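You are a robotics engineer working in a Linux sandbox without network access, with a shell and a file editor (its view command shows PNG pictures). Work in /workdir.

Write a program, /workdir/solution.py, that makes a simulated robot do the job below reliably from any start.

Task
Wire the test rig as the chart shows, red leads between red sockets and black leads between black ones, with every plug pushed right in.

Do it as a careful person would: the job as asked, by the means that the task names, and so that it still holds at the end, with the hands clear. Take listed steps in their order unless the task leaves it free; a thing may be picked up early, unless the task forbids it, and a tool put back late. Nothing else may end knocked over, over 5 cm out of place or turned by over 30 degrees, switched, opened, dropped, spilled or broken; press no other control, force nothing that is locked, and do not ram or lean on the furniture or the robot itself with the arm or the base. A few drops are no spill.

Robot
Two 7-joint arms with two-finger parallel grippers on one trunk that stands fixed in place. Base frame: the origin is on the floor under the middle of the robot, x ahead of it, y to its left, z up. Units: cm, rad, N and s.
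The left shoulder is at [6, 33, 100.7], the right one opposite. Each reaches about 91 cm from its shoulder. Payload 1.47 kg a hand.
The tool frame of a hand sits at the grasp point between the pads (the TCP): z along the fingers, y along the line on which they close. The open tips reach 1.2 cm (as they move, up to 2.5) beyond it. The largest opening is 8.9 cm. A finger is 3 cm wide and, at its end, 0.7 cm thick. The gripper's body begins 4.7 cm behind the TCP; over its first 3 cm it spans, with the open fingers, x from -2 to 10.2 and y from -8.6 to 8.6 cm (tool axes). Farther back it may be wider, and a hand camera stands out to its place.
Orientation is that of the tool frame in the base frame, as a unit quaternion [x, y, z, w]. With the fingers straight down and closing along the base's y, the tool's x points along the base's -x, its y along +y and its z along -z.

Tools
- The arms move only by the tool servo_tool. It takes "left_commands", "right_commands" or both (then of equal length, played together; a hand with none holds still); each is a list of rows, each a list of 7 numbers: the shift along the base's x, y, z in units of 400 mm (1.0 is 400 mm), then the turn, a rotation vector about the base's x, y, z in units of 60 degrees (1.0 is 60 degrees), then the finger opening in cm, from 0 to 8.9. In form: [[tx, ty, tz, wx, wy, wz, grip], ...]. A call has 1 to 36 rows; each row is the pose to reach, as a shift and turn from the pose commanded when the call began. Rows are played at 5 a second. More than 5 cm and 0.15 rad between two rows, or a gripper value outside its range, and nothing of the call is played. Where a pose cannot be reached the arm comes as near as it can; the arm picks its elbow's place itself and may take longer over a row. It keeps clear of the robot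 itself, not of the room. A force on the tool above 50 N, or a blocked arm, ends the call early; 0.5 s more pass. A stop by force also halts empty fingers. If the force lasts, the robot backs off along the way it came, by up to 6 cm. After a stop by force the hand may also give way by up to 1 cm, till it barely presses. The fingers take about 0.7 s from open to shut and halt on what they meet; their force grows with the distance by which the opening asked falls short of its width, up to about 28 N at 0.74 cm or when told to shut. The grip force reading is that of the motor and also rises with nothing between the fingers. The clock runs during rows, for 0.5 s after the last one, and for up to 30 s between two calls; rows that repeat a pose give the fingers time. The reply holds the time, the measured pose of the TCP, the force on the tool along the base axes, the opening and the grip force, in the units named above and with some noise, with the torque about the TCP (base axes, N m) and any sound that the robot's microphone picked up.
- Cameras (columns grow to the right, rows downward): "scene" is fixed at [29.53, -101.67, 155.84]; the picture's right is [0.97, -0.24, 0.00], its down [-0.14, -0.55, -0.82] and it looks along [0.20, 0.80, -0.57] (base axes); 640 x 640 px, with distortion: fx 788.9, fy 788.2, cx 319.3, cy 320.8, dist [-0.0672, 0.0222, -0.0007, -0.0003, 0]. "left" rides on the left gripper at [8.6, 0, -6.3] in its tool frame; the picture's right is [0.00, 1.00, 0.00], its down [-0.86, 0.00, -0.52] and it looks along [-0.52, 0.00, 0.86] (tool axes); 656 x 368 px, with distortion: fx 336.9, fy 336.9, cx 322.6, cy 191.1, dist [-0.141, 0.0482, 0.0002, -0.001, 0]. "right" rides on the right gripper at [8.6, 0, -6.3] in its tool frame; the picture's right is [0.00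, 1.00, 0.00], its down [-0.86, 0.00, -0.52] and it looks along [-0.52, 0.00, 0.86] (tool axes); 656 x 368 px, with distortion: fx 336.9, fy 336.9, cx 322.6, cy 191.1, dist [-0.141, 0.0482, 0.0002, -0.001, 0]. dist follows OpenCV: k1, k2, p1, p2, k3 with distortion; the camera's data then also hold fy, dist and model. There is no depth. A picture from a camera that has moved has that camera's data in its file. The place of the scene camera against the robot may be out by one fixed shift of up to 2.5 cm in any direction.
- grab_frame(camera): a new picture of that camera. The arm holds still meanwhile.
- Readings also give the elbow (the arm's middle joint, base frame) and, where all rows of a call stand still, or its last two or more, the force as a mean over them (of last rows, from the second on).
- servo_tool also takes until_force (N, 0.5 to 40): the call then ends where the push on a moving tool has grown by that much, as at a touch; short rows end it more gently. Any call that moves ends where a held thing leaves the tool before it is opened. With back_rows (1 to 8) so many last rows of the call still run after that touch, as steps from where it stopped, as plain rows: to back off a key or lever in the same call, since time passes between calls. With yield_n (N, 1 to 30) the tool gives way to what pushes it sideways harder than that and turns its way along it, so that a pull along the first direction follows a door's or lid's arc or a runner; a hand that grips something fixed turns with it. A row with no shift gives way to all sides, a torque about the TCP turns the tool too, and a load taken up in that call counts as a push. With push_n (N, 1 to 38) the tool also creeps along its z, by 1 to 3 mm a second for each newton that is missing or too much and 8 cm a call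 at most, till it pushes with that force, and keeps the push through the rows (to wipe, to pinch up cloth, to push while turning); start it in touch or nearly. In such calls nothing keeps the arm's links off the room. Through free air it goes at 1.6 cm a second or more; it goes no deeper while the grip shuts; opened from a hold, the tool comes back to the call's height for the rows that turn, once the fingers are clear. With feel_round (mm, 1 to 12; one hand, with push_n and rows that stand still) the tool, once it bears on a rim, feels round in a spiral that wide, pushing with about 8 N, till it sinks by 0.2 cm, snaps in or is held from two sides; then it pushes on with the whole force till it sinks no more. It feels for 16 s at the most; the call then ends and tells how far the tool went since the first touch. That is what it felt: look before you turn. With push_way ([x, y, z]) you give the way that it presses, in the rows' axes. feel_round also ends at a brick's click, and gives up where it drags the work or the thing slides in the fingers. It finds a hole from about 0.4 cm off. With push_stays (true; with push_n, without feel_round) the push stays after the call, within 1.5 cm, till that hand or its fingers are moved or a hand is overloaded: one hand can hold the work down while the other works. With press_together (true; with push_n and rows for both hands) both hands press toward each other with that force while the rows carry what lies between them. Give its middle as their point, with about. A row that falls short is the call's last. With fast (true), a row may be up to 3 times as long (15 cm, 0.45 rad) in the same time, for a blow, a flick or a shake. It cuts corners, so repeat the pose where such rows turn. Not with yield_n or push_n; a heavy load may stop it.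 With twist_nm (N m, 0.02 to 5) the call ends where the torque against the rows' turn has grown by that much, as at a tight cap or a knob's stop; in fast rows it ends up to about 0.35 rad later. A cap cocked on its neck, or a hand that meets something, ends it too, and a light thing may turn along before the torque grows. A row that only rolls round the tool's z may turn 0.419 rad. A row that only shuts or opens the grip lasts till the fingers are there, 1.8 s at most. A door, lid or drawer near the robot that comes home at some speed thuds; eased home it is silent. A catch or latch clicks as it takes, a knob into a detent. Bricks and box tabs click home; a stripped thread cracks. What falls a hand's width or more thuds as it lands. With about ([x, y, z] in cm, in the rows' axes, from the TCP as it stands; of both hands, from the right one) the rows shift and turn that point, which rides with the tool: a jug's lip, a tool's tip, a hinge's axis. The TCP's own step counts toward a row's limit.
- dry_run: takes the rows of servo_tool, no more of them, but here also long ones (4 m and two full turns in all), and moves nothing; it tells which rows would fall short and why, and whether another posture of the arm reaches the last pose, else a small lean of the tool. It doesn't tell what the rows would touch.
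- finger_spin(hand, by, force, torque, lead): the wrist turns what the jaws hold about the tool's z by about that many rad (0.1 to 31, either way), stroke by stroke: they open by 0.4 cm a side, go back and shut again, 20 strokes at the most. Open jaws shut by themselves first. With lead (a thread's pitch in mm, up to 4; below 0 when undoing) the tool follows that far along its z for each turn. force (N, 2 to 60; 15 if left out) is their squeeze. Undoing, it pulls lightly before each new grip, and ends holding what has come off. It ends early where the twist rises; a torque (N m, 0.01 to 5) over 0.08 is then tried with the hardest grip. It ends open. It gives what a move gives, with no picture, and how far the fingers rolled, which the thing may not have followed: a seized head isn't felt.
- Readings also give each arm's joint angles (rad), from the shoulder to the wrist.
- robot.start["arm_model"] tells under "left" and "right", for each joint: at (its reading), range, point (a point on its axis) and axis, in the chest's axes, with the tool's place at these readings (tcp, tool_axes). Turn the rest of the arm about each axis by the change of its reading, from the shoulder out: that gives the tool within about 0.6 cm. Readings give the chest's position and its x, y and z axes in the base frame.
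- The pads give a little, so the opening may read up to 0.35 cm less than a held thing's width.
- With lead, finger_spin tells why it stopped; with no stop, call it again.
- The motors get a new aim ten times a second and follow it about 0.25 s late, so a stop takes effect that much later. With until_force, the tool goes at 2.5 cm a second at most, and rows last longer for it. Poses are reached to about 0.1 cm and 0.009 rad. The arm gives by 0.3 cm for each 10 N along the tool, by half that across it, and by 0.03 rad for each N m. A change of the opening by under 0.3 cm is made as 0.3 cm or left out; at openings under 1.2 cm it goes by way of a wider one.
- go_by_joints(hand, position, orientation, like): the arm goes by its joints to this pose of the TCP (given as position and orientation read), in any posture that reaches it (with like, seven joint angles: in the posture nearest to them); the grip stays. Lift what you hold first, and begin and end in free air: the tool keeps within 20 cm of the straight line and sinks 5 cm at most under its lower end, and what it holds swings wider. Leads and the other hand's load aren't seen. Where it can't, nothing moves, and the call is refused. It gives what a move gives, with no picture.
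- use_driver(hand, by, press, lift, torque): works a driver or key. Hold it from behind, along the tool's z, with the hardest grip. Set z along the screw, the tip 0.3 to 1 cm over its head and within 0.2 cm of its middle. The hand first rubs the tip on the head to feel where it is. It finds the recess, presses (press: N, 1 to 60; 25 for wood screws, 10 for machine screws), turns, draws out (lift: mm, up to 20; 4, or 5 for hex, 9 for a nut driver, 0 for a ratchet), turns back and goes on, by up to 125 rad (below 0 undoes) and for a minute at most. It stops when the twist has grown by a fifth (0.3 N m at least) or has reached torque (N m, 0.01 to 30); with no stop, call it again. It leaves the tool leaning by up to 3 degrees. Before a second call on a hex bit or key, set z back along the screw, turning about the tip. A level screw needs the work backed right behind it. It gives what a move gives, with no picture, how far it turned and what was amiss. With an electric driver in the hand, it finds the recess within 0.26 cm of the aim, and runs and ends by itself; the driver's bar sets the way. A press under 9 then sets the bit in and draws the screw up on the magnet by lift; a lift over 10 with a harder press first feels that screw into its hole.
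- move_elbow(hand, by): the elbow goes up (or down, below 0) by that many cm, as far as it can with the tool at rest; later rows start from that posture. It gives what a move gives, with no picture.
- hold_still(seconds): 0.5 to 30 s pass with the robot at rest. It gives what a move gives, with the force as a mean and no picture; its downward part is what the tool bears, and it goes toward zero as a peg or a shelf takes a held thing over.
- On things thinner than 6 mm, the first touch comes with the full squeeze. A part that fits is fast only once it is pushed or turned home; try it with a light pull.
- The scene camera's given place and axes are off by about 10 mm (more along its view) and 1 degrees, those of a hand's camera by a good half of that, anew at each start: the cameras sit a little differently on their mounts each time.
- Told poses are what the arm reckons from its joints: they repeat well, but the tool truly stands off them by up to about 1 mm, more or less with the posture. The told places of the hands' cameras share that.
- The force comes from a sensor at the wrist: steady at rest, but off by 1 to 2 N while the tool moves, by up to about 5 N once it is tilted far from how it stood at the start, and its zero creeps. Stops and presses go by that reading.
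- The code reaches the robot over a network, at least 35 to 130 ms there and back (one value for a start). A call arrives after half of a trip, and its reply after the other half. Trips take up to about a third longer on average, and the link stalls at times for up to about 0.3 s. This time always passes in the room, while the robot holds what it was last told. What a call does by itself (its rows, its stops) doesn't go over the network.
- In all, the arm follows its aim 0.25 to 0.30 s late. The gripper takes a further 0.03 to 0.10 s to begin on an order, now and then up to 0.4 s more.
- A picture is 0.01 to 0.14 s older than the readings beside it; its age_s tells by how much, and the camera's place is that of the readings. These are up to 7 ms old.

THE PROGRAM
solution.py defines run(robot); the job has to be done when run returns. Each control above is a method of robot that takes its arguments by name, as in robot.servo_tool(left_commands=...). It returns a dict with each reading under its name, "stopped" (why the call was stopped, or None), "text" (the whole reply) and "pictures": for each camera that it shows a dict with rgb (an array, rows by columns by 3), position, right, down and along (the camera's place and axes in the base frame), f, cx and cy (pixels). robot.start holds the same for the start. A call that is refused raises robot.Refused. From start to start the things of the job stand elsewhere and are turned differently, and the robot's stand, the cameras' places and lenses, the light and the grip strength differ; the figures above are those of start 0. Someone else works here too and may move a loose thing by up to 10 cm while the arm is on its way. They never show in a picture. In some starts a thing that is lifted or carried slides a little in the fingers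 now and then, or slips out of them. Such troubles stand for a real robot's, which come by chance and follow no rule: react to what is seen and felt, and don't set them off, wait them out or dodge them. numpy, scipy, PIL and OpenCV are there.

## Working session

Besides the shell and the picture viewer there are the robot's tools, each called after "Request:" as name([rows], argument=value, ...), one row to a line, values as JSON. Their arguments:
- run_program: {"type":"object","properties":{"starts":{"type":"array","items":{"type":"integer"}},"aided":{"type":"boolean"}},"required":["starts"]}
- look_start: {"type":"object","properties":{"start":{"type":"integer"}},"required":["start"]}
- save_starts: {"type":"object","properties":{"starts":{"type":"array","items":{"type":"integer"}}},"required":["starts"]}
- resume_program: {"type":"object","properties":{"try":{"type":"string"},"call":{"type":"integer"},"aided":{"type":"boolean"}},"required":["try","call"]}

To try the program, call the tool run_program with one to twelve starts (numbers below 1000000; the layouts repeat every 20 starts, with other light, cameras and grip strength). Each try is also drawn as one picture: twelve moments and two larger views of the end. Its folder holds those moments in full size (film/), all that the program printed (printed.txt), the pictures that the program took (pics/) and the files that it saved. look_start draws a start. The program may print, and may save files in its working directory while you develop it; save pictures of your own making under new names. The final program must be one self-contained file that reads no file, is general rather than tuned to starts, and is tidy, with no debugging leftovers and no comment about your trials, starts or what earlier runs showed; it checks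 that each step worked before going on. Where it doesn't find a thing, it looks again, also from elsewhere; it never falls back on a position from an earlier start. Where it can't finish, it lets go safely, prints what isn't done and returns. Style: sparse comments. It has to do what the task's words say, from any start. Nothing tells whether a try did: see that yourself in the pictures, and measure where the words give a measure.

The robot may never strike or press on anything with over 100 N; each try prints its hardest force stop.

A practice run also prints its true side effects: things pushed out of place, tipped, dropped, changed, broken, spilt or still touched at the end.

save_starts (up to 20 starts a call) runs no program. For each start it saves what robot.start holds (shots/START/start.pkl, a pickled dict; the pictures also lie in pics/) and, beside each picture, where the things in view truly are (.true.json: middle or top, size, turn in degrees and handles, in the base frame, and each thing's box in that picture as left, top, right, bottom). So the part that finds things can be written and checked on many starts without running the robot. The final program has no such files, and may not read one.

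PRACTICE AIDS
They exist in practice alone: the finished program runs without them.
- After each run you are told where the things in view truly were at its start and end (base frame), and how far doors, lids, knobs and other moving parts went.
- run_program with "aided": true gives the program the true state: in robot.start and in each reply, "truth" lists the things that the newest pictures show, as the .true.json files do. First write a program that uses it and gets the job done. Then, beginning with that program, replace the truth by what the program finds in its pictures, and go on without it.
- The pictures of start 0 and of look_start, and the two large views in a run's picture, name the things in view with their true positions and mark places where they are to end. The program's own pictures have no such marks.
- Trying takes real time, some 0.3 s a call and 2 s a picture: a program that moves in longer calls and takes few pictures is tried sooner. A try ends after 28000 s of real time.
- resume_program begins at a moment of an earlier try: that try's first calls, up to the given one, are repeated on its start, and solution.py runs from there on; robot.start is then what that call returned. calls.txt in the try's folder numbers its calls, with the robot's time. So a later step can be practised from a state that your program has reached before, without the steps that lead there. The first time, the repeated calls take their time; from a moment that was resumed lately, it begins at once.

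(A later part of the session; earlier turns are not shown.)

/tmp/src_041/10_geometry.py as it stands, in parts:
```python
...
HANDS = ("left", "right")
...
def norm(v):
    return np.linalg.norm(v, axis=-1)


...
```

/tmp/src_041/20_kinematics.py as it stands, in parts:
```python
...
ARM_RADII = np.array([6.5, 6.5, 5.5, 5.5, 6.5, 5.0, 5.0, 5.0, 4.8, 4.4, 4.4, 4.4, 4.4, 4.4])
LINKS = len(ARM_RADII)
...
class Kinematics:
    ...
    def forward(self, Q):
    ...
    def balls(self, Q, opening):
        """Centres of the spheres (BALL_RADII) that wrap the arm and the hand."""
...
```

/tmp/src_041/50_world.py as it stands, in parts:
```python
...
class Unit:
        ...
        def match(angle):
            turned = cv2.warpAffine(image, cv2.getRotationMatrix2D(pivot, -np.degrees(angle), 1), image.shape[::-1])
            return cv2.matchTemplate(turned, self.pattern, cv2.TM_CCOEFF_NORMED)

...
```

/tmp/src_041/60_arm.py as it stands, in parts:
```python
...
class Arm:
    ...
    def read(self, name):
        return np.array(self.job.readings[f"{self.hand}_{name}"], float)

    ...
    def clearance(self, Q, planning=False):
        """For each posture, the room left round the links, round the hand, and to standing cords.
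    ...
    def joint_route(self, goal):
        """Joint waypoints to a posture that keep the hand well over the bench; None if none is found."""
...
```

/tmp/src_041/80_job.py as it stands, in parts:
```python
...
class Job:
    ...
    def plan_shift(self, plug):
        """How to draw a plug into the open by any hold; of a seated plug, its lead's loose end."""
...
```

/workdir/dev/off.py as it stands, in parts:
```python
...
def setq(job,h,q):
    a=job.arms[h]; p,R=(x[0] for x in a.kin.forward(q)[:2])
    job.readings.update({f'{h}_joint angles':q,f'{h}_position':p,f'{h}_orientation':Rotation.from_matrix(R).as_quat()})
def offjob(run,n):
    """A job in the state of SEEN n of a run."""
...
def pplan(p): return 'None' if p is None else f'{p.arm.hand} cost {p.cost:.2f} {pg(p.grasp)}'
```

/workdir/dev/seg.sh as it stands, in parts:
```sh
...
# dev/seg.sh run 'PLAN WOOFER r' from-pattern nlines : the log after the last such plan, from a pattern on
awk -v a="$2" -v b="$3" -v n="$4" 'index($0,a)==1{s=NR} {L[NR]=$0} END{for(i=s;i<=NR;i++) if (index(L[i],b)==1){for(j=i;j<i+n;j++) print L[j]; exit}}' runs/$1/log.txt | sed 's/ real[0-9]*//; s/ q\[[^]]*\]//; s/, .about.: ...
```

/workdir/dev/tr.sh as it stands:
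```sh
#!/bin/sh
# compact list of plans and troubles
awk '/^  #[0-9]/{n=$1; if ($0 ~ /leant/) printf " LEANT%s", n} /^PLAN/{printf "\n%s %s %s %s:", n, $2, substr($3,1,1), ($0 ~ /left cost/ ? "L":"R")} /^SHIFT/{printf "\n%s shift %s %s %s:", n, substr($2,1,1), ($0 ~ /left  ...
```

```bash
cd /workdir; for s in 225 233; do sh dev/tr.sh 041_start$s | cut -c1-260; done; grep -n "leant" runs/041_start233/log.txt | cut -c1-420
```

```text
 s1
#24 TWEETER r L: 1.09~~~~ 1.84! s2
#107 HIGH r R: 1.64! s3
#145 WOOFER r R: 1.79! s4
#183 LOW r R: 1.60! s5
#224 WOOFER b L: 1.73! s6 [#265 the other end of a black lead was not found] s7 [#273 the other end of a black lead was not found] s8
#281 LOW b R: 1.64! s9
#323 IN r L: [#340 the arm has no way from a plug to its socket] s10
#353 TWEETER b L: 1.95 [#386 the fingers missed a plug that stands in its socket] s11
#401 IN r R: 1.70! s12
#446 OUT r L: 1.84! s13
#487 shift b L ends: s14
#518 HIGH b R: 1.59! s15 [#555 the other end of a black lead was not found] s16 [#563 the other end of a black lead was not found] s17
#571 shift b R cord: s18 [#605 the other end of a black lead was not found] s19
#613 TWEETER b R: [#637 a plug could not be carried to its socket (stopped i] s20
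#649 TWEETER b L: [#666 the arm has no way from a plug to its socket] s21
#677 TWEETER b L: 1.77! s22
#721 shift b L barrel: s23
#751 IN b L: 1.74! s24
#799 OUT b R: 1.68! s25 s26 s27
 s1
#24 TWEETER r L: [#42 the arm has no way from a plug to its socket] s2
#55 TWEETER r R: 1.80! s3
#98 HIGH r R: 1.68! s4
#138 WOOFER r R: 1.70! s5
#175 LOW r R: 1.69! s6
#213 WOOFER b L: 1.80! s7
#255 LOW b R: 1.66! s8
#295 shift r L barrel: LEANT#298 LEANT#299 [#299 the arm found no way to a plug] s9
#308 shift r L ends: [#309 the arm found no way to a plug] s10
#318 shift r L ends: s11
#346 IN r R: 1.75! s12
#391 OUT r R: [#411 the arm has no way from a plug to its socket] s13
#422 OUT r R: 1.69! s14
#464 HIGH b R: [#475 a plug is no longer where it was seen] s15
#488 shift b R ends: s16
#518 shift b R ends: s17
#548 HIGH b R: 1.62! s18 [#596 the other end of a black lead was not found] s19 [#604 the other end of a black lead was not found] s20
#613 shift b L cord: s21
#652 TWEETER b R: 1.72! s22
#694 shift b L ends: [#696 the arm found no way to a plug] s23
#706 IN b R: 1.73! s24
#749 shift b L ends: s25
#782 OUT b R: 1.34~~~~ 1.71! [The red plug is no longer in IN.] s26
#862 shift r L ends: s27
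#892 IN r L: 1.27~ 1.68! s28 s29 s30
488:  #298 go_by left n0  t699.4 real1445 p[48.13, 37.99, 135.32] F[-1.4, -1.3, -1.5] w2.95 q[ 0.27 -0.71 -0.07  2.13 -1.07  0.87  0.9 ] dq 0.92 stopped (left hand): the arm was blocked (forearm on something outside); the commanded pose is now the measure ['the left forearm leant on something, up to 18 N']
489:  #299 go_by left n0  t701.7 real1447 p[43.92, 32.04, 136.56] F[-2.1, 0.1, 0.4] w2.95 q[-0.22 -0.81  0.12  2.05  0.21  0.87  0.67] dq 0.01  ['the left forearm leant on something, up to 4 N']
```

```bash
cd /workdir; sed -n 476,494p runs/041_start233/log.txt | cut -c1-250; grep -n "^SURVEY" runs/041_start233/log.txt | cut -c1-80; echo; awk '/^PLAN TWEETER b/{c++} c==1' runs/041_start225/log.txt | sed -n 1,62p | grep -v " look " | cut -c1-235 | sed 's/ real[0-9]*//' | tail -42
```

```text
SEEN 8 views 4 bench 74.05
      0  r[28.75 38.48 74.86][0.23 0.97 0.01]0.95 mate 1 3.2 cord 51 gap 11.9 
      1  r[24.67 39.55 74.78][ 0.23  0.97 -0.01]0.93 mate 0 3.2 cord 51 gap 16.1 
      0  b[31.31 30.28 74.78][0.19 0.98 0.02]0.89 mate 1 3.2 cord 51 gap 9.0 
      1  b[35.43 29.53 74.63][0.19 0.98 0.03]0.78 mate 0 3.2 cord 51 gap 4.8 
   option 5.95 IN r[28.75 38.48 74.86][0.23 0.97 0.01]0.95 left cost 6.58 grasp 2.20 barrel retreat [-0.   -0.01  1.  ]
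   option 6.45 IN r[24.67 39.55 74.78][ 0.23  0.97 -0.01]0.93 None
   option 7.15 OUT r[28.75 38.48 74.86][0.23 0.97 0.01]0.95 None
   option 7.65 OUT r[24.67 39.55 74.78][ 0.23  0.97 -0.01]0.93 None
SHIFT r[28.75 38.48 74.86][0.23 0.97 0.01]0.95 left cost 1.30 grasp 0.00 barrel retreat [-0.   -0.01  1.  ] axis [-0.98 -0.    0.18] centre [-0.52  0.    2.31] open 3.0
  #296 servo right n13  t695.1 real1443 p[43.95, -41.06, 136.75] F[-0.1, 0.0, 0.3] w8.87 q[ 0.64 -0.91 -0.41  1.99 -0.58  1.    1.04]   
  #297 servo left n1  t697.1 real1444 p[43.94, 31.99, 136.64] F[-2.1, 0.0, 0.2] w2.95 q[-0.22 -0.81  0.12  2.05  0.21  0.87  0.67]   
  #298 go_by left n0  t699.4 real1445 p[48.13, 37.99, 135.32] F[-1.4, -1.3, -1.5] w2.95 q[ 0.27 -0.71 -0.07  2.13 -1.07  0.87  0.9 ] dq 0.92 stopped (left hand): the arm was blocked (forearm on something outside); the commanded pose is now the measur
  #299 go_by left n0  t701.7 real1447 p[43.92, 32.04, 136.56] F[-2.1, 0.1, 0.4] w2.95 q[-0.22 -0.81  0.12  2.05  0.21  0.87  0.67] dq 0.01  ['the left forearm leant on something, up to 4 N']
OUT-IN, red: the arm found no way to a plug
  #300 servo left n1  t702.9 real1447 p[43.92, 32.05, 136.56] F[-2.3, 0.1, 0.4] w8.84 q[-0.22 -0.81  0.12  2.05  0.21  0.87  0.67]   
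  #301 servo left n10  t705.9 real1450 p[28.83, 25.92, 101.54] F[-0.2, -1.2, -0.8] w8.84 q[-0.28 -1.42  0.78  2.73  0.3   1.33  1.41]   
  #302 look left 341_left.png
  #303 servo left n8  t708.3 real1452 p[38.08, 28.31, 102.32] F[-0.5, -0.8, -0.1] w8.84 q[-0.19 -0.83  0.37  2.61  0.12  1.03  0.46]   
25:SURVEY (49.05820207544465,) 74.04539338569333 [-0.37  0.07 -1.03 -0.01 -0.   

WAY 2.91 -0.21 5
  #365 dry ok
  #366 servo left n2 {'until_force': 5.0} t805.5 p[39.18, -7.77, 79.89] F[0.1, -0.3, -0.2] w1.28 q[ 0.22  0.7   0.9   1.86 -0.89  1.13  0.6 ]   
  #367 servo left n6 {'until_force': 5.0} t809.7 p[39.23, -7.67, 88.92] F[0.1, -0.3, -0.3] w1.28 q[ 0.14  0.55  1.02  1.81 -0.75  1.27  0.49]   
  #368 servo left n6 {'until_force': 5.0} t813.7 p[38.12, -16.0, 88.81] F[-0.2, -0.1, -0.2] w1.28 q[ 0.33  0.49  0.89  1.91 -1.09  0.95  1.05]   
  #369 servo left n6 {'until_force': 5.0} t817.6 p[37.07, -24.24, 88.91] F[-0.9, -0.4, -0.1] w1.28 q[ 0.68  0.6   0.7   1.82 -1.61  1.04  1.74]   
  #370 servo left n7 {'until_force': 5.0} t822.1 p[46.61, -26.24, 90.14] F[-1.9, -0.9, -0.7] w1.28 q[ 0.84  0.82  0.49  1.67 -2.17  1.36  2.36]   
  #371 servo left n2 {'until_force': 5.0} t823.3 p[46.69, -26.28, 88.63] F[-1.5, -0.9, 0.0] w1.28 q[ 0.85  0.85  0.48  1.66 -2.18  1.37  2.38]   
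HELD [0.21 0.04 0.15] [-0.99  0.    0.15] 0.06 [0.93 0.69 0.66] [ 0.   -0.02  0.  ] 1.23
  #373 servo left n1 {'until_force': 5.0} t824.6 p[47.15, -26.32, 88.53] F[-1.6, -0.7, -0.4] w1.28 q[ 0.83  0.84  0.5   1.64 -2.14  1.31  2.33]   
HELD [0. 0. 0.] [-0.99  0.    0.15] 0.0 [0.92 0.68 0.69] [0. 0. 0.] 1.21
  #375 servo left n19 {'until_force': 4} t828.9 p[47.33, -26.38, 84.99] F[-0.4, -1.2, 1.0] w1.28 q[ 0.85  0.92  0.47  1.61 -2.18  1.33  2.38]  stopped in row 15 (left hand): the force on the tool changed by as much as was aske
FIRST [ 0.07 -0.02 -0.58]
  #376 servo left n8 {'push_n': 22, 'feel_round': 5, 'about': [2.460744636853513, -0.5430866364462072, -2.8890234602131484]} t832.1 p[46.88, -26.4, 83.57] F[-1.5, -0.4, 1.6] w0.92 q[ 0.87  0.96  0.46  1.6  -2.19  1.36  2.42]  
PUSHED 1.95 False
  #377 servo left n1  t833.1 p[46.94, -26.43, 83.58] F[-1.3, -1.4, 0.8] w1.84 q[ 0.87  0.96  0.46  1.59 -2.19  1.36  2.41]   
  #378 servo left n1  t833.9 p[46.92, -26.43, 84.6] F[-1.1, -1.2, 0.1] w1.88 q[ 0.87  0.93  0.46  1.61 -2.18  1.35  2.4 ]   
  #379 servo left n1  t834.9 p[46.95, -26.43, 84.64] F[-0.7, -0.8, 0.3] w0.88 q[ 0.87  0.93  0.46  1.61 -2.18  1.35  2.4 ]   
  #380 dry ok
LAY [ 38.15 -10.33  78.28]
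  #381 servo left n3 {'until_force': 6} t836.3 p[46.79, -26.44, 84.79] F[-4.1, 0.2, 1.4] w0.0 q[ 0.87  0.93  0.46  1.61 -2.18  1.35  2.4 ]  stopped in row 1 (left hand): the force on the tool changed by as much as was asked; t
  #382 servo left n1 {'until_force': 6} t837.1 p[46.83, -26.46, 84.75] F[-6.7, 1.3, 2.7] w0.0 q[ 0.87  0.93  0.46  1.61 -2.19  1.36  2.41]   
SNAG None [-4.2  0.4  0.8]
  #383 servo left n3 {'until_force': 6} t838.4 p[47.01, -26.29, 86.59] F[-2.7, -0.5, 1.0] w0.0 q[ 0.87  0.89  0.46  1.63 -2.17  1.36  2.4 ]  stopped in row 2 (left hand): the held thing left the tool; the commanded pose is now
  #384 servo left n4 {'until_force': 6} t839.8 p[46.78, -26.43, 84.82] F[-3.2, 0.4, 1.8] w0.0 q[ 0.87  0.93  0.46  1.62 -2.18  1.35  2.41]   
  #385 servo left n1  t840.8 p[46.9, -26.48, 84.72] F[-1.3, -1.3, 0.4] w1.88 q[ 0.87  0.93  0.46  1.61 -2.19  1.35  2.41]   
  #386 servo left n2 {'until_force': 5} t843.3 p[42.7, -25.53, 87.39] F[-1.2, -1.0, 0.2] w1.88 q[ 0.89  0.82  0.5   1.74 -2.12  1.41  2.41]   
HIGH-TWEETER, black: the fingers missed a plug that stands in its socket
  #387 servo left n1 {'until_force': 5.0} t844.1 p[42.74, -25.53, 87.39] F[-1.1, -1.0, 0.3] w1.88 q[ 0.89  0.82  0.5   1.74 -2.12  1.41  2.41]   
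  #388 servo left n5 {'until_force': 5.0} t847.4 p[42.65, -25.58, 94.27] F[-1.3, -1.0, 0.1] w1.88 q[ 0.86  0.67  0.53  1.77 -2.05  1.36  2.32]   
  #389 go_by left n0  t849.8 p[54.65, -6.97, 104.77] F[-0.5, -1.1, 0.0] w1.88 q[ 0.65  0.31  0.4   1.84 -1.54  1.24  1.75] dq 0.01  
  #390 go_by left n0  t851.2 p[56.5, 10.37, 114.31] F[-0.5, -0.2, 1.0] w1.88 q[ 0.42 -0.07  0.29  1.92 -1.03  1.1   1.18] dq 0.02  
  #391 go_by left n0  t852.6 p[52.45, 22.88, 124.38] F[-0.8, -1.1, 0.5] w1.88 q[ 0.21 -0.43  0.15  1.98 -0.52  0.98  0.61] dq 0.01  
  #392 go_by left n0  t854.8 p[43.94, 32.0, 136.64] F[-0.5, -0.8, 0.1] w1.88 q[ 0.02 -0.8   0.01  2.05 -0.03  0.85  0.04] dq 0.00  
  #393 go_by right n0  t857.0 p[42.93, -26.8, 118.6] F[-0.4, -0.2, 0.5] w8.88 q[ 0.23 -0.77  0.06  2.31 -0.28  1.02  1.01] dq 0.02  
  #394 go_by right n0  t859.0 p[35.58, -24.36, 101.55] F[-0.1, -0.3, 0.4] w8.88 q[ 0.2  -0.74  0.41  2.61 -0.36  1.15  2.04] dq 0.02  
  #396 servo right n11  t861.9 p[44.3, -28.19, 102.17] F[0.1, -0.1, 0.5] w8.88 q[ 0.63 -0.66 -0.44  2.53 -0.36  0.88  0.41]   
  #398 servo right n5  t864.4 p[44.27, -11.76, 102.17] F[-0.3, -0.2, 0.4] w8.88 q[ 0.71 -0.33 -0.08  2.3  -0.36  0.95  0.8 ]   
  #400 servo right n5  t866.9 p[32.51, -9.92, 100.63] F[-0.1, -0.3, 0.5] w8.88 q[ 0.68 -0.58  0.41  2.59 -0.63  1.05  1.75]   
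TRACK OUT 0.17 -0.00 [-3.6 -9.9  0. ] 0.066 
ARCH red HIGH [] NOT FOLLOWED
ARCH red TWEETER [('HIGH', 0.23)] OK
```

```bash
cd /workdir; export OMP_NUM_THREADS=1 OPENBLAS_NUM_THREADS=1; grep -n "go_by" runs/041_start233/calls.txt | sed -n 1,400p | awk -F: '$1>=297 && $1<=301' | cut -c1-400; sed -n 297,300p runs/041_start233/calls.txt | cut -c1-300; grep -h "go_by" runs/04*/log.txt runs/039*/log.txt | awk '{for(i=1;i<=NF;i++) if($i=="dq"){d=$(i+1); n++; if(d>0.15) print FILENAME, $0}} END{print n}' | cut -c1-200 | sed 's/ real[0-9]*//; s/ F\[[^]]*\]//' | head -60; sed -n 30,62p dev/devwrap.py | cut -c1-260
```

```text
298:298 699.4 s go_by_joints
299:299 701.7 s go_by_joints
297 697.1 s servo_tool
298 699.4 s go_by_joints
299 701.7 s go_by_joints
300 702.9 s servo_tool
-   #26 go_by right n0  t69.2 p[49.17, -20.72, 88.03] w2.96 q[-0.64  0.03  0.85  2.3   0.2   0.78  1.72] dq 0.17  
-   #531 go_by left n0  t1150.2 p[51.97, 12.62, 98.12] w8.88 q[ 0.31 -0.02 -0.04  2.1   0.49  0.94 -2.3 ] dq 0.29  
-   #68 go_by right n0  t145.1 p[46.94, -21.36, 87.82] w2.96 q[ 0.62  0.03 -0.4   2.27  0.16  0.93  0.9 ] dq 0.30  
-   #185 go_by right n0  t393.8 p[30.03, 8.24, 97.07] w3.04 q[ 2.21 -0.01 -0.91  2.13 -0.71  1.1   1.85] dq 0.40  
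-   #314 go_by right n0  t659.5 p[57.25, -11.5, 102.43] w8.86 q[ 0.2   0.01  0.2   1.98  0.01  0.8  -0.01] dq 0.20  
-   #342 go_by right n0  t716.4 p[56.93, -12.91, 102.26] w8.89 q[ 0.84  0.02 -0.4   1.96 -0.26  0.89  0.57] dq 0.35  
-   #534 go_by left n0  t1133.3 p[56.87, 13.01, 102.23] w8.89 q[ 0.65  0.01 -0.21  1.97 -0.28  0.87  0.58] dq 0.16  
-   #417 go_by left n0  t956.9 p[39.96, -5.88, 104.46] w1.84 q[ 1.12  0.01 -0.1   1.89 -0.46  1.15  1.69] dq 0.18  
-   #480 go_by left n0  t1122.5 p[49.12, 32.98, 141.8] w2.95 q[-0.19 -0.71  0.23  2.12 -1.29  0.53  1.1 ] dq 0.66  
-   #207 go_by right n0  t480.4 p[50.2, 4.54, 110.34] w2.96 q[ 0.27  0.04  0.65  1.83 -0.81  1.01  1.83] dq 0.21  
-   #139 go_by right n0  t336.7 p[26.01, 21.79, 102.26] w4.21 q[ 1.14  0.03  0.08  2.04 -0.    0.58  1.74] dq 0.17  
-   #140 go_by right n0  t338.6 p[46.02, 17.01, 113.83] w4.21 q[ 0.97  0.02  0.02  2.04  0.85 -0.02  1.68] dq 0.33  
-   #246 go_by right n0  t575.6 p[29.58, 8.21, 95.84] w2.96 q[ 1.96  0.01 -0.68  2.14 -0.65  1.06  1.86] dq 0.39  
-   #247 go_by right n0  t577.1 p[31.61, 6.05, 92.96] w2.96 q[ 1.88  0.02 -0.73  2.18 -0.48  0.97  1.9 ] dq 0.39  
-   #216 go_by left n0  t501.1 p[36.88, -1.37, 94.87] w3.01 q[ 0.1  -0.01  0.93  2.14 -0.49  1.06 -0.6 ] dq 0.17  
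-   #298 go_by left n0  t699.4 p[48.13, 37.99, 135.32] w2.95 q[ 0.27 -0.71 -0.07  2.13 -1.07  0.87  0.9 ] dq 0.92 stopped (left hand): the arm was blocked (forearm on some
-   #553 go_by right n0  t1362.8 p[42.93, 18.37, 112.78] w3.04 q[-0.01  0.02  0.96  2.2  -0.01 -0.23 -0.69] dq 0.21  
-   #896 go_by left n0  t2135.6 p[33.77, -3.3, 87.91] w2.95 q[ 1.2  -0.01 -0.29  2.37  0.    0.64  1.88] dq 0.40  
-   #460 go_by left n0  t1015.3 p[49.9, 32.62, 89.11] w3.68 q[ 0.33  0.06 -0.28  2.19 -0.09  0.98 -0.2 ] dq 0.19  
-   #559 go_by left n0  t1269.3 p[49.09, 11.27, 92.7] w2.0 q[-0.01  0.01  0.61  2.21 -0.47  0.85  0.8 ] dq 0.16  
-   #560 go_by left n0  t1271.1 p[48.79, 26.32, 87.8] w2.0 q[-0.23  0.    0.38  2.31  0.    0.83  0.02] dq 0.31  
-   #1052 go_by left n0  t2317.0 p[46.33, 23.06, 88.94] w2.95 q[ 0.83 -0.06 -0.67  2.33  0.18  0.91  1.38] dq 0.17  
-   #171 go_by right n0  t358.7 p[26.97, 7.08, 95.28] w2.97 q[ 1.61 -0.04 -0.29  2.18 -0.59  1.1   1.84] dq 0.33  
-   #172 go_by right n0  t360.0 p[28.46, 4.85, 91.58] w2.97 q[ 1.52 -0.02 -0.36  2.23 -0.33  0.98  1.84] dq 0.44  
-   #173 go_by right n0  t361.3 p[29.87, 3.79, 89.89] w2.97 q[ 1.46 -0.01 -0.41  2.26 -0.16  0.9   1.84] dq 0.43  
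-   #645 go_by left n0  t1418.9 p[53.45, 12.44, 94.51] w2.96 q[ 0.27  0.05  0.24  2.12 -0.42  0.81  0.1 ] dq 0.22  
-   #832 go_by left n0  t1878.8 p[54.98, 40.11, 95.54] w8.89 q[-1.94  0.34  1.98  2.33  2.07 -0.2   1.95] dq 0.16  
-   #900 go_by left n0  t1987.7 p[54.95, 39.63, 95.58] w8.89 q[-1.95  0.36  2.    2.35  1.99 -0.2   2.03] dq 0.16  
-   #1035 go_by left n0  t2208.6 p[54.78, 39.82, 95.46] w8.89 q[-1.98  0.33  2.01  2.34  2.07 -0.18  1.94] dq 0.16  
-   #1103 go_by left n0  t2323.2 p[54.93, 39.7, 95.63] w8.89 q[-1.95  0.34  1.99  2.34  2.05 -0.21  1.97] dq 0.16  
-   #100 go_by right n0  t239.1 p[29.23, 6.44, 88.17] w2.95 q[ 1.07  0.03 -0.04  2.28  0.03  0.76  2.85] dq 0.23  
-   #551 go_by left n0  t1348.2 p[64.81, 22.84, 112.17] w4.16 q[ 0.04 -0.02 -0.12  2.09 -1.46 -0.3   0.34] dq 0.16  
-   #327 go_by left n0  t777.8 p[42.48, 13.38, 120.77] w8.84 q[-0.01 -0.96  0.37  2.61 -1.58  0.1   1.41] dq 0.21  
-   #241 go_by left n0  t524.5 p[42.74, 10.85, 89.88] w2.96 q[ 0.34  0.02  0.35  2.23 -0.38  1.02 -0.27] dq 0.47  
-   #242 go_by left n0  t525.8 p[41.37, 12.18, 89.11] w2.96 q[ 0.32 -0.02  0.33  2.29 -0.29  1.   -0.49] dq 0.46  
-   #436 go_by left n0  t1052.0 p[50.25, 35.38, 137.54] w3.0 q[-0.17 -0.69  0.19  2.17 -1.2   0.53  0.9 ] dq 0.52  
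-   #411 go_by right n0  t898.0 p[62.91, 0.31, 120.85] w3.04 q[ 0.23  0.06  0.45  1.85  1.28 -0.09  0.84] dq 0.19  
-   #681 go_by right n0  t1478.2 p[55.65, 18.82, 115.23] w3.04 q[ 0.36  0.3   0.6   1.81  0.56 -0.18  0.87] dq 0.20  
-   #712 go_by right n0  t1531.6 p[51.68, -1.46, 102.2] w8.83 q[ 0.4   0.02  0.23  1.97 -0.11  0.81  0.29] dq 0.25  
-   #944 go_by left n0  t2071.4 p[47.33, 17.64, 88.45] w4.21 q[ 0.31  0.01  0.05  2.28 -0.    0.85 -2.4 ] dq 0.17  
-   #1158 go_by left n0  t2577.9 p[47.11, 21.66, 89.62] w2.97 q[-0.31 -0.02  0.81  2.32 -0.61  0.97  1.93] dq 0.16  
-   #377 go_by left n0  t869.0 p[47.65, 47.75, 88.32] w4.15 q[-0.35  0.02  0.    2.27  0.01  0.85  2.62] dq 0.25  
2543
_Log.pics = 0; _Log.truths = []; _Log.job = None
def _verdict(robot):
    if not _Log.truths: return ''
    _Log.truths.append(robot.grab_frame(camera='scene')['truth'])
    S = _Log.job.world.sockets; out = []; heights = {}
    def where(t):
        k = min(S, key=lambda k: norm(S[k][:2] - t['centre'][:2]))
        return k if norm(S[k][:2] - t['centre'][:2]) < 1.0 and t['tilt'] < 10 else None
    for T in _Log.truths[-14:]:
        for t in T:
            if 'plug' in t['name'] and where(t): heights[where(t)] = t['centre'][2] - {'OUT': 81.3, 'WOOFER': 82.8, 'TWEETER': 82.8}.get(where(t)[0], 80.8)
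    T = _Log.truths[-1]; n = 0
    for i, t in enumerate(T[:-2]):
        if 'plug' not in t['name'] and 'plug' in T[i + 1]['name'] and 'plug' in T[i + 2]['name']:
            a, b = where(T[i + 1]), where(T[i + 2]); n += 1
            if not (a and b and PARTNER[a[0]] == b[0] and a[1] == b[1] == t['name'].split()[0]): out.append(f'BAD {a} {b}')
    if n < 5: out.append(f'only {n} leads listed')
    out += [f'HIGH {k} {v:.1f}' for k, v in heights.items() if v > 0.15]
    return f'verdict {out or "ok"} heights known {len(heights)}'
def _p(p): return 'None' if p is None else f'{p.colour[0]}{p.centre}{p.axis}{p.score:.2f}'
def _plan(p): return 'None' if p is None else f'{p.arm.hand} cost {p.cost:.2f} grasp {p.grasp.cost:.2f} {p.grasp.kind} retreat {p.grasp.retreat} axis {p.grasp.axis} centre {p.grasp.centre} open {p.grasp.opening}'
def _draw(v, plugs):
    im = v.rgb.copy()
    P = lambda x: np.clip(v.project(np.array(x))[0], -2000, 2000).round().astype(np.int32)
    for k, p in enumerate(plugs):
        if p.cord is not None:
            uv = P(p.cord); uv = uv[uv[:, 0] > -900]
            for q in uv: cv2.circle(im, tuple(q), 1, (0, 255, 255) if p.colour == 'red' else (0, 255, 0), -1)
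        a = P([p.centre - p.axis * 1.35, p.centre + p.axis * 1.35, p.tip])
        if (a > -900).all():
            cv2.line(im, tuple(a[0]), tuple(a[1]), (255, 255, 255), 1); cv2.circle(im, tuple(a[2]), 3, (0, 0, 255), 1)
    return im
_seen = [0]
```

```bash
cd /workdir; cat src/57_pairing.py | sed -n '/^class Leads/,$p'
```

```text
class Leads:
    """What is known of the plugs of one colour, and of which two share a cord."""

    def __init__(self, colour, world):
        self.colour, self.world = colour, world
        self.loose, self.seated = [], {}

    def open_ends(self):
        return [plug for port, plug in self.seated.items() if PARTNER[port] not in self.seated]

    def free_leads(self):
        """The plugs of each lead that has no end in a socket."""
        groups = []
        for plug in self.loose:
            if plug.mate is None:
                groups.append([plug])
            elif plug.mate.port is None and [plug.mate, plug] not in groups:
                groups.append([plug, plug.mate])
        return groups

    def forget(self, plug):
        self.loose = [other for other in self.loose if other is not plug]

    def seat(self, plug, port):
        self.forget(plug)
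        plug.port, plug.cord, self.seated[port] = port, None, plug
        self.world.filled.add((port, self.colour))

    def unseat(self, plug):
        self.world.filled.remove((plug.port, self.colour))
        del self.seated[plug.port]

    def in_sight(self, views, point):
        return sum(visibility(view, self.world, self.colour, point[None])[0] for view in views) > 1.5

    def is_empty(self, views, socket):
        """Whether at least two slanting views show the bare top where a plug in this socket would be."""
        covered = []
        for view in views:
            side = unit(np.cross(view.p - socket, UP))
            barrel = socket + np.array([z * UP + w * side for z in (1.5, 1.9, 2.3, 2.7) for w in (-0.4, 0, 0.4)])
            slanting = unit(view.p - socket)[2] < 0.9 and norm(view.p - socket) < 48
            if slanting and view.sample(view.free, barrel).min() > 0.99:
                maps = [*view.plug_map.values(), *view.cord_map.values()]
                covered.append(np.max([view.sample(image, barrel) for image in maps], 0).mean())
        dev("covered", self.colour, covered)
        return len(covered) >= 2 and max(covered) < 0.4

    def update(self, views):
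        for port, plug in list(self.seated.items()):
            socket = self.world.sockets[port, self.colour]
            plug.centre, plug.axis = socket + BARREL_L / 2 * UP, -UP
            if self.is_empty(views, socket):
                print(f"The {self.colour} plug is no longer in {port}.")
                self.unseat(plug)
        most = len(PORTS) + 3 - len(self.seated)
        fresh = [plug for plug in find_plugs(views, self.world, self.colour) if plug.score > 0.55][:most]
        kept = []
        for old in self.loose:
            same = [new for new in fresh if norm(new.centre - old.centre) < 1.2 and new.axis @ old.axis > 0.85]
            sight = sum(visibility(view, self.world, self.colour, np.array([old.tail, old.tip])).min() > 0.9
                        and norm(view.p - old.centre) < 46 for view in views)
            if same:
                fresh.remove(same[0])
                if sight >= 2 or same[0].score > old.score:
                    old.centre, old.axis, old.score = same[0].centre, same[0].axis, same[0].score
            thick = thickness(views, self.world, self.colour, old.centre)
            if same or (sight < 2 and (thick is None or thick > 0.3)):
                kept.append(old)
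        self.loose = sorted(kept + fresh, key=lambda plug: -plug.score)[:most]
        self.pair(views, fresh)
        for a, b in CHART:
            if a in self.seated and b in self.seated:
                self.follow_arch(views, self.seated[a], self.seated[b])

    def follow_arch(self, views, a, b):
        """Trace the cord of a finished lead, from both ends where it can't be followed all the way."""
        ends = [end for end in (a, b) if self.in_sight(views, end.tail)]
        if all(end.cord is not None and support(views, self.world, self.colour, end.cord) > 0.8 for end in ends):
            return
        for end in ends:
            other = b if end is a else a
            arrivals, end.cord = trace(views, self.world, end, [other] + self.loose)
            dev("arch", end, other, arrivals)
            if other in arrivals:
                end.cord, other.cord = arrivals[other][1], arrivals[other][1][::-1]
                return

    def pair(self, views, fresh):
        ends = self.open_ends() + self.loose
        weights, cords = {}, {}
        for a, b in itertools.combinations(ends, 2):
            gap = norm(a.tail - b.tail)
            if gap < CORD_LENGTH + 3 and not (a.port and b.port):
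                weight = sum(np.clip((plug.score - 0.65) * 5, -0.6, 0.4) for plug in (a, b))
                side_by_side = gap < 6.5 and a.axis @ b.axis > 0.8 and a.centre[2] < self.world.bench + 2
                weight += 0.8 * side_by_side + 0.5 * (a.mate is b) * min(a.surety, 4)
                weights[frozenset((a, b))] = weight + 0.6 * (b in fresh and a.mate is not None and a.mate not in ends)
        for plug in ends:
            whole = plug.cord is not None and len(plug.cord) > 35 and plug.mate in ends
            if whole and support(views, self.world, self.colour, plug.cord) > 0.8:
                continue
            if not self.in_sight(views, plug.tail):
                continue
            arrivals, cords[plug] = trace(views, self.world, plug, [end for end in ends if end is not plug])
            for end, (fit, path) in arrivals.items():
                if fit > 0.07 and frozenset((plug, end)) in weights:
                    weights[frozenset((plug, end))] += 1.75 + 3 * fit
                    cords[plug, end] = path
        total, pairs = best_pairs(ends, weights)
        for plug in ends:
            plug.mate, plug.surety, plug.cord = None, 0.0, cords.get(plug, plug.cord)
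        for a, b in pairs:
            a.mate, b.mate = b, a
            a.surety = b.surety = total - best_pairs(ends, {**weights, frozenset((a, b)): 0})[0]
            for one, other in ((a, b), (b, a)):
                if (one, other) in cords:
                    one.cord, other.cord = cords[one, other], cords[one, other][::-1]
        self.loose = [plug for plug in self.loose if plug.mate is not None or plug.score > 0.66]


# ---------------------------------------------------------------- the held plug

def fit_held(view, pose, centre, axis):
    """The held plug's centre and axis in the tool frame, from the edges seen between the fingers.

    Its distance from the camera can't be seen and is kept. Also returns how clear the edges were.
    """
    p, R = pose
    image = np.log(cv2.GaussianBlur(view.rgb.astype(np.float32), (0, 0), 0.6) + 12)
    eye, side = (view.p - p) @ R, np.eye(3)[1]
    tip = centre + axis * (BARREL_L / 2 + PIN_L)
    ray = unit(tip - eye)
    down = np.cross(ray, side)

    def edges(shift, tilt, lateral):
        a = turn(tilt[:, None] * side) @ axis
        c = tip + shift[:, None] * down + lateral[:, None] * side - a * (BARREL_L / 2 + PIN_L)
        near = np.cross(a, side)

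        def contrast(along, radius, angles):
            """The step in colour across points of a rim, and the colour on its upper side."""
            cos, sin = np.cos(angles)[:, None], np.sin(angles)[:, None]
            points = (c + along * a)[:, None] + radius * (cos * near[:, None] + sin * side)
            gap = 0.045 * (cos * down + 0.85 * sin * side)
            lower, upper = (view.project(p + (points + way * gap) @ R.T)[0] for way in (1, -1))
            colour = lookup(image, upper)
            return (lookup(image, lower) - colour) * view.inside(lower, 0)[..., None], colour

        front, _ = contrast(BARREL_L / 2, BARREL_R, (-0.9, -0.7, -0.5, 0.5, 0.7, 0.9))
        rear, _ = contrast(-BARREL_L / 2, BARREL_R, (-0.7, -0.45, -0.2, 0, 0.2, 0.45, 0.7))
        pin, colour = contrast(BARREL_L / 2 + PIN_L - 0.1, PIN_R - 0.03, (-1.5, -0.9, -0.3, 0.3, 0.9, 1.5))
        brass = np.clip(5 * (colour[..., 0] - colour[..., 2]) - 0.6, 0, 1)
        # What lies behind the plug is mostly lighter than it, but may be a black socket or cord.
        steps = [np.maximum(front[..., 1:].mean(2), -0.6 * front.max(2) - 0.05), -rear[..., 0],
                 np.maximum(pin[..., 2], -0.7 * brass * pin[..., 1] - 0.05)]
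        clear = np.sqrt(1.2 * np.tanh(np.maximum(np.array([step.mean(1) for step in steps]).T, 0) / 1.2))
        # The barrel's side is smooth, so an edge across it speaks against the pose.
        rough = np.max([np.abs(contrast(along, BARREL_R, (-0.4, 0, 0.4))[0].mean(1)).max(1)
                        for along in np.arange(-1.1, 1.15, 0.14)], 0)
        return clear.sum(1) - 1.5 * rough - 0.8 * tilt ** 2 - 0.25 * shift ** 2 - 2 * lateral ** 2, c, a, clear

    best = np.zeros(3)
    for spans, counts in (((1.4, 0.45, 0.12), (95, 31, 3)), ((0.05, 0.04, 0.08), (9, 9, 9))):
        grid = np.meshgrid(*[middle + np.linspace(-s, s, n) for middle, s, n in zip(best, spans, counts)])
        grid = np.array([g.ravel() for g in grid])
        score, centres, axes, clear = edges(*grid)
        i = int(score.argmax())
        best = grid[:, i]
    return centres[i], axes[i], clear[i]


def find_hole(view, socket, reach=0.9):
    """The socket's hole, a dark spot in a bright ring, near where it should be; and how clear it is."""
    if not view.inside(view.project(socket)[0], 8):
        return socket, 0.0
    level = np.log(view.rgb[..., 1].astype(np.float32) + 12)
    grid = level_grid(-reach, reach, -reach, reach, 0, 0.025).reshape(-1, 3) + socket
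    spokes = np.array([heading(t) for t in np.arange(12) * np.pi / 6])
    hole, ring, cap = (view.sample(level, grid[:, None] + r * spokes) for r in (0.1, 0.28, 0.48))
    score = np.sort(ring - 0.7 * hole - 0.3 * cap, 1)[:, :9].mean(1)
    score[~view.inside(view.project(grid)[0], 7)] = 0
    return grid[score.argmax()], float(score.max())
```

```bash
cd /workdir; export OMP_NUM_THREADS=1 OPENBLAS_NUM_THREADS=1; grep -l "dq 0.66\|dq 0.52" runs/04*/log.txt runs/039*/log.txt; cat > /tmp/d3.py <<'E'
exec(open('/workdir/dev/off.py').read())
job,st=offjob('runs/041_start233',8)
arm=job.left; arm.grip=3.0
setq(job,'left',np.array([-0.22,-0.81,0.12,2.05,0.21,0.87,0.67])); arm.parked=arm.q
setq(job,'right',np.array([0.64,-0.91,-0.41,1.99,-0.58,1.,1.04]))
plug=min(job.leads['red'].loose,key=lambda p:norm(p.centre-[28.75,38.48,74.86]))
plan=job.plan_shift(plug); print(pplan(plan),plan.posture)
route=arm.joint_route(plan.posture); print(route, job.world.wall)
for a,b in zip(route[:-1],route[1:]):
    count = int(np.max(np.abs(b - a) / [0.55, 0.45, 0.55, 0.45, 0.9, 0.7, 1.8])) + 1
    for q in np.linspace(a,b,count+1):
        p,R,pts,_=arm.kin.forward(q)
        print(q,p[0],'elbow',pts[0,3],'wrist',pts[0,4],[float(x[0].round(1)) for x in arm.clearance(q[None])])
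q=np.array([0.27,-0.71,-0.07,2.13,-1.07,0.87,0.9]); p,R,pts,_=arm.kin.forward(q)
print(p,pts[0,3],pts[0,4],(job.world.wall-arm.kin.balls(q,3)[0,:LINKS,1]-ARM_RADII))
E
python /tmp/d3.py; grep -n "arm found no way" -B3 runs/041_start233/log.txt | cut -c1-250 | tail -8
```

```text
runs/041_start227/log.txt
runs/039_start213/log.txt
left cost 0.90 barrel 0.00 retreat [-0.   -0.01  1.  ] axis [-0.98 -0.    0.18] centre [-0.52  0.    2.31] open 3.0 trail 0 [-1.51 -0.81  1.05  2.62 -2.46 -0.96  0.36]
[[-0.22 -0.81  0.12  2.05  0.21  0.87  0.67]
 [-1.51 -0.81  1.05  2.62 -2.46 -0.96  0.36]] 48.55820207544465
[-0.22 -0.81  0.12  2.05  0.21  0.87  0.67] [ 43.86  32.11 136.76] elbow [-11.06  28.54 124.67] wrist [ 18.82  31.06 142.95] [7.1, 8.1, 15.6]
[-0.65 -0.81  0.43  2.24 -0.68  0.26  0.57] [ 50.23  35.84 137.56] elbow [ -6.93  20.43 124.37] wrist [ 25.6   28.62 134.75] [8.5, 9.4, 15.6]
[-1.08 -0.81  0.74  2.43 -1.57 -0.35  0.46] [ 54.39  32.05 113.37] elbow [  0.4   15.04 123.75] wrist [ 31.07  32.11 124.44] [7.1, 13.4, 15.6]
[-1.51 -0.81  1.05  2.62 -2.46 -0.96  0.36] [28.49 37.42 88.02] elbow [  9.35  13.43 122.86] wrist [ 31.57  39.   113.61] [2.9, 7.2, 15.6]
[[ 48.14  37.89 135.14]] [ -8.47  37.39 126.33] [ 23.6   30.92 139.08] [ 6.51  4.98 -1.65  8.6   0.49  7.28  8.52  9.75 11.4  13.24 11.1  15.38 18.46 15.99]
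511-SHIFT r[28.76 38.55 74.87][ 0.23  0.97 -0.02]0.94 left cost 2.18 grasp 0.80 ends retreat [ 0.12 -0.01  0.99] axis [ 0.  1. -0.] centre [ 0.   -0.    2.82] open 4.2
512-  #309 servo left n1  t743.4 real1650 p[25.79, 11.75, 100.59] F[-1.0, -0.4, -0.1] w4.19 q[ 0.15 -1.29  0.97  2.69  0.27  1.12  1.09]   
513:OUT-IN, red: the arm found no way to a plug
--
1099-SHIFT b[35.4  29.53 74.66][0.19 0.98 0.01]0.95 left cost 1.80 grasp 0.70 ends retreat [-0.   -0.01  1.  ] axis [0. 1. 0.] centre [-0.    0.    2.82] open 4.2
1100-  #695 servo right n13  t1693.7 real3345 p[44.01, -41.01, 136.73] F[0.1, 0.0, 0.3] w8.87 q[ 0.85 -0.98 -0.45  1.97 -0.78  1.11  0.37]   
1101-  #696 servo left n1  t1695.6 real3347 p[44.04, 32.02, 136.75] F[-2.1, -0.5, 0.4] w4.19 q[-0.07 -0.8   0.06  2.05  0.07  0.85 -0.83]   
1102:OUT-IN, black: the arm found no way to a plug
```

```bash
cd /workdir; export OMP_NUM_THREADS=1 OPENBLAS_NUM_THREADS=1; cat > /tmp/d4.py <<'E'
exec(open('/workdir/dev/off.py').read())
import re
job,st=offjob('runs/041_start233',8)
rows=[]
for f in sorted(glob.glob('runs/03[5-9]*/log.txt')+glob.glob('runs/04*/log.txt')):
    last={}
    for l in open(f):
        m=re.match(r'\s+#(\d+) (\w+) (left|right) .* q\[([^]]*)\]',l)
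        if not m: continue
        q=np.array(m[4].split(),float); h=m[3]
        d=re.search(r'dq ([\d.]+)',l)
        if m[2]=='go_by' and d and h in last: rows.append((f[5:-8],int(m[1]),h,last[h],q,float(d[1])))
        last[h]=q
print(len(rows))
for h in HANDS:
    R=[r for r in rows if r[2]==h]; kin=job.arms[h].kin
    Q=np.array([r[4] for r in R]); D=np.array([r[5] for r in R]); el=kin.forward(Q)[2][:,3]
    print(h,len(R),'small q6',(abs(Q[:,5])<0.35).sum(),'dq>0.45',(D>0.45).sum())
    for r in R:
        if r[5]>0.48: print('  BAD',r[0],r[1],r[3],r[4],r[5])
    if h=='left':
        for r,e in zip(R,el):
            if kin.forward(r[3])[0][0,2]>134 and abs(r[4][5])<0.5: print('  ok',r[0],r[1],r[4],r[5],e,kin.forward(r[4])[0][0])
E
python /tmp/d4.py | cut -c1-200 | head -60
```

```text
3810
left 2056 small q6 186 dq>0.45 6
  BAD 036_start153 620 [-0.22 -0.81  0.12  2.05  0.21  0.87  0.67] [-0.18 -0.69  0.18  2.17 -1.19  0.52  0.88] 0.52
  BAD 039_start213 436 [-0.22 -0.81  0.12  2.05  0.21  0.87  0.67] [-0.17 -0.69  0.19  2.17 -1.2   0.53  0.9 ] 0.52
  BAD 041_start227 480 [-0.22 -0.8   0.12  2.04  0.21  0.87  0.67] [-0.19 -0.71  0.23  2.12 -1.29  0.53  1.1 ] 0.66
  BAD 041_start233 298 [-0.22 -0.81  0.12  2.05  0.21  0.87  0.67] [ 0.27 -0.71 -0.07  2.13 -1.07  0.87  0.9 ] 0.92
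  ok 036_start142 335 [-0.79 -0.85  0.55  1.98 -0.32  0.38  0.02] 0.02 [ -5.46  17.53 123.39] [ 48.11  29.83 148.1 ]
  ok 036_start142 336 [-1.25 -0.91  0.94  1.94 -0.86 -0.16  0.17] 0.1 [  3.33  11.52 121.12] [ 60.42  15.97 139.07]
  ok 036_start153 513 [-0.23 -0.43  0.63  2.25  0.34  0.38  0.04] 0.03 [ -1.43  28.08 129.09] [ 54.53  10.17 115.69]
  ok 036_start153 583 [-0.01 -0.41  0.16  2.03 -0.8   0.35  0.  ] 0.01 [ -0.91  32.1  129.63] [ 58.94  24.58 133.27]
  ok 036_start153 621 [-0.58 -0.72  0.45  2.32 -1.62  0.07  0.7 ] 0.05 [ -5.93  22.45 125.84] [ 53.74  30.   126.7 ]
  ok 036_start156 307 [ 0.24 -0.42 -0.29  1.99 -0.65  0.4   0.28] 0.02 [ -0.78  36.21 129.49] [ 59.16  39.9  134.06]
  ok 036_start156 308 [ 0.4  -0.05 -0.55  1.94 -1.25 -0.07  0.49] 0.06 [  9.85  34.36 130.17] [ 69.22  34.15 121.82]
  ok 036_start156 558 [ 0.86 -0.03 -0.68  1.56  0.13  0.31 -0.01] 0.11 [ 10.6   32.73 130.1 ] [ 69.43  22.16 139.6 ]
  ok 036_start156 559 [ 1.19  0.23 -1.25  2.01  0.41  0.49 -0.13] 0.04 [ 13.72  27.15 128.84] [ 66.97  33.74 102.62]
  ok 036_start156 600 [ 0.72 -0.14 -0.6   1.52  0.08  0.43  1.44] 0.05 [  8.12  35.1  130.31] [ 66.06  28.7  144.52]
  ok 036_start176 364 [ 0.21 -0.4  -0.27  1.96 -0.66  0.36  0.3 ] 0.03 [ -0.3   35.78 129.65] [ 59.62  39.79 135.88]
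  ok 036_start176 365 [ 0.33 -0.01 -0.47  1.87 -1.28 -0.12  0.54] 0.11 [ 10.93  33.83 130.03] [ 70.26  32.01 123.84]
  ok 039_start204 317 [-0.64 -0.83  0.49  2.01 -0.46  0.35  0.73] 0.01 [ -7.35  19.98 123.88] [ 47.42  27.89 148.06]
  ok 039_start204 318 [-1.12 -0.88  0.89  2.   -0.94 -0.17  0.65] 0.13 [  0.76  12.79 121.91] [ 58.45  14.63 137.77]
  ok 039_start210 311 [-0.34 -0.76  0.23  2.23 -0.55  0.45  0.73] 0.01 [ -9.13  26.38 125.45] [ 49.07  36.99 135.29]
  ok 039_start210 312 [-0.45 -0.7   0.34  2.4  -1.29  0.03  0.77] 0.04 [ -6.82  24.86 126.29] [ 53.27  29.57 125.09]
  ok 039_start213 437 [-0.6  -0.73  0.47  2.33 -1.62  0.05  0.72] 0.01 [ -5.9   21.98 125.65] [ 53.7   29.5  125.96]
  ok 039_start216 838 [ 0.49 -0.38 -0.56  2.14 -0.82  0.34  0.24] 0.03 [  1.38  38.63 129.55] [ 61.33  40.14 121.92]
  ok 039_start216 1008 [ 0.04 -0.39 -0.19  1.92 -0.52  0.32 -0.19] 0.02 [ -0.32  34.25 129.75] [ 58.78  43.29 139.05]
  ok 039_start216 1009 [ 0.12  0.02 -0.38  1.8  -1.12 -0.22 -0.36] 0.12 [ 11.66  34.28 129.88] [ 70.88  38.12 128.82]
  ok 041_start222 466 [-0.66 -0.81  0.51  2.03 -0.45  0.39  0.09] 0.02 [ -6.69  19.9  124.21] [ 48.92  29.45 145.28]
  ok 041_start222 467 [-1.12 -0.84  0.89  2.02 -1.04 -0.12  0.28] 0.04 [  1.13  13.57 122.71] [ 59.53  18.1  135.64]
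  ok 041_start226 392 [-0.53 -0.83  0.44  2.04 -0.5   0.35  0.84] 0.01 [ -8.75  21.76 123.97] [ 46.6   26.97 147.55]
  ok 041_start226 393 [-0.97 -0.87  0.81  2.03 -1.13 -0.16  0.96] 0.04 [ -2.2   14.3  122.35] [ 55.48  12.77 137.59]
  ok 041_start227 481 [-0.66 -0.78  0.53  2.25 -1.66  0.01  0.99] 0.06 [ -6.1   20.25 124.71] [ 53.23  26.08 130.25]
  ok 041_start236 353 [-0.39 -0.66  0.36  2.07 -0.68  0.43  0.3 ] 0.01 [ -6.32  25.94 126.85] [ 52.14  31.18 139.79]
  ok 041_start236 354 [-0.8  -0.52  0.72  2.08 -1.36  0.02  0.58] 0.02 [  0.73  22.6  128.08] [ 60.9   23.99 128.76]
  ok 041_start236 1023 [ 0.96 -0.07 -0.43  1.3   0.55  0.08 -0.81] 0.08 [  9.36  32.03 130.25] [ 56.18   8.99 161.5 ]
  ok 041_start236 1024 [ 1.42  0.14 -0.96  1.76  0.51  0.36 -0.62] 0.08 [ 11.32  26.65 129.28] [ 64.72   0.3  119.39]
right 1754 small q6 120 dq>0.45 0
```

```bash
cd /workdir; export OMP_NUM_THREADS=1 OPENBLAS_NUM_THREADS=1; cat > /tmp/d5.py <<'E'
src=open('/tmp/d4.py').read().split("print(len(rows))")[0]; exec(src)
def sig(kin,Q):
    p0,R0,points,axes=kin.forward(Q)
    J=np.concatenate([np.cross(axes,p0[:,None]-points)/50,axes],2)
    return np.linalg.svd(J,compute_uv=False)[:,-1]
kin=job.left.kin
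park=np.array([-0.22,-0.81,0.12,2.05,0.21,0.87,0.67])
for nxt in ([-0.58,-0.72,0.45,2.32,-1.62,0.07,0.7],[-0.66,-0.78,0.53,2.25,-1.66,0.01,0.99],[-1.08,-0.81,0.74,2.43,-1.57,-0.35,0.46]):
    Q=np.linspace(park,nxt,9); print(np.round(sig(kin,Q),3), Q[4])
for h in HANDS:
    R=[r for r in rows if r[2]==h]; kin=job.arms[h].kin
    Q=np.array([r[4] for r in R]); D=np.array([r[5] for r in R]); s=sig(kin,Q)
    for lo,hi in ((0,.01),(.01,.02),(.02,.03),(.03,.05),(.05,.08),(.08,.12),(.12,1)):
        m=(s>=lo)&(s<hi)
        if m.any(): print(h,lo,m.sum(),'dq med %.2f p90 %.2f max %.2f'%(np.median(D[m]),np.percentile(D[m],90),D[m].max()))
kin=job.left.kin
for r in rows:
    if r[5]>0.48: print(r[0],sig(kin,r[4]),kin.forward(r[4])[0],kin.forward(r[4])[1][0,:,2])
print(kin.points,kin.axes,kin.low,kin.high)
E
python /tmp/d5.py | cut -c1-200; grep -h -A1 "dq 0.52\|dq 0.66" runs/039_start213/log.txt runs/041_start227/log.txt | cut -c1-200
```

```text
[0.32 0.32 0.33 0.33 0.3  0.25 0.19 0.13 0.08] [-0.4  -0.77  0.29  2.18 -0.71  0.47  0.69]
[0.32 0.32 0.32 0.32 0.3  0.24 0.18 0.11 0.07] [-0.44 -0.8   0.33  2.15 -0.72  0.44  0.83]
[0.32 0.32 0.33 0.33 0.26 0.2  0.12 0.05 0.05] [-0.65 -0.81  0.43  2.24 -0.68  0.26  0.57]
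left 0 5 dq med 0.05 p90 0.10 max 0.12
left 0.01 8 dq med 0.05 p90 0.17 max 0.28
left 0.02 22 dq med 0.03 p90 0.09 max 0.16
left 0.03 22 dq med 0.04 p90 0.07 max 0.12
left 0.05 43 dq med 0.04 p90 0.07 max 0.12
left 0.08 81 dq med 0.04 p90 0.10 max 0.21
left 0.12 1875 dq med 0.01 p90 0.05 max 0.92
right 0 6 dq med 0.07 p90 0.08 max 0.09
right 0.01 6 dq med 0.07 p90 0.16 max 0.21
right 0.02 8 dq med 0.07 p90 0.07 max 0.08
right 0.03 28 dq med 0.04 p90 0.08 max 0.19
right 0.05 31 dq med 0.04 p90 0.08 max 0.42
right 0.08 59 dq med 0.03 p90 0.08 max 0.20
right 0.12 1616 dq med 0.02 p90 0.06 max 0.44
036_start153 [0.26] [[ 50.3   35.86 137.65]] [ 0.86  0.51 -0.06]
039_start213 [0.26] [[ 50.32  35.1  137.61]] [ 0.86  0.5  -0.05]
041_start227 [0.25] [[ 49.06  33.21 141.71]] [0.87 0.49 0.06]
041_start233 [0.33] [[ 48.14  37.89 135.14]] [ 0.82  0.49 -0.3 ]
[[  6.    33.   100.69]
 [  6.    33.   100.69]
 [ -2.89  21.54 126.15]
 [  2.04  21.75 127.96]
 [ 36.49  28.48 127.  ]
 [ 36.49  28.48 127.  ]
 [ 43.81  30.54 117.31]] [[ 0.    0.   -1.  ]
 [-0.79  0.61  0.  ]
 [ 0.3   0.39 -0.87]
 [-0.17  0.92  0.35]
 [-0.94 -0.26  0.23]
 [-0.27  0.96  0.  ]
 [-0.   -0.    1.  ]] [-3.05 -2.02 -3.05 -0.05 -3.05 -1.66 -3.05] [3.05 2.06 3.05 3.16 3.05 3.11 3.05]
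  #436 go_by left n0  t1052.0 real2035 p[50.25, 35.38, 137.54] F[1.1, 0.6, -1.1] w3.0 q[-0.17 -0.69  0.19  2.17 -1.2   0.53  0.9 ] dq 0.52  
  #437 go_by left n0  t1053.4 real2036 p[53.69, 29.28, 126.29] F[0.9, 0.9, -1.1] w3.0 q[-0.6  -0.73  0.47  2.33 -1.62  0.05  0.72] dq 0.01  
--
  #480 go_by left n0  t1122.5 real2350 p[49.12, 32.98, 141.8] F[-1.0, -1.4, 1.9] w2.95 q[-0.19 -0.71  0.23  2.12 -1.29  0.53  1.1 ] dq 0.66  
  #481 go_by left n0  t1124.0 real2351 p[53.16, 25.62, 130.08] F[-0.8, -1.0, 1.4] w2.95 q[-0.66 -0.78  0.53  2.25 -1.66  0.01  0.99] dq 0.06  
```

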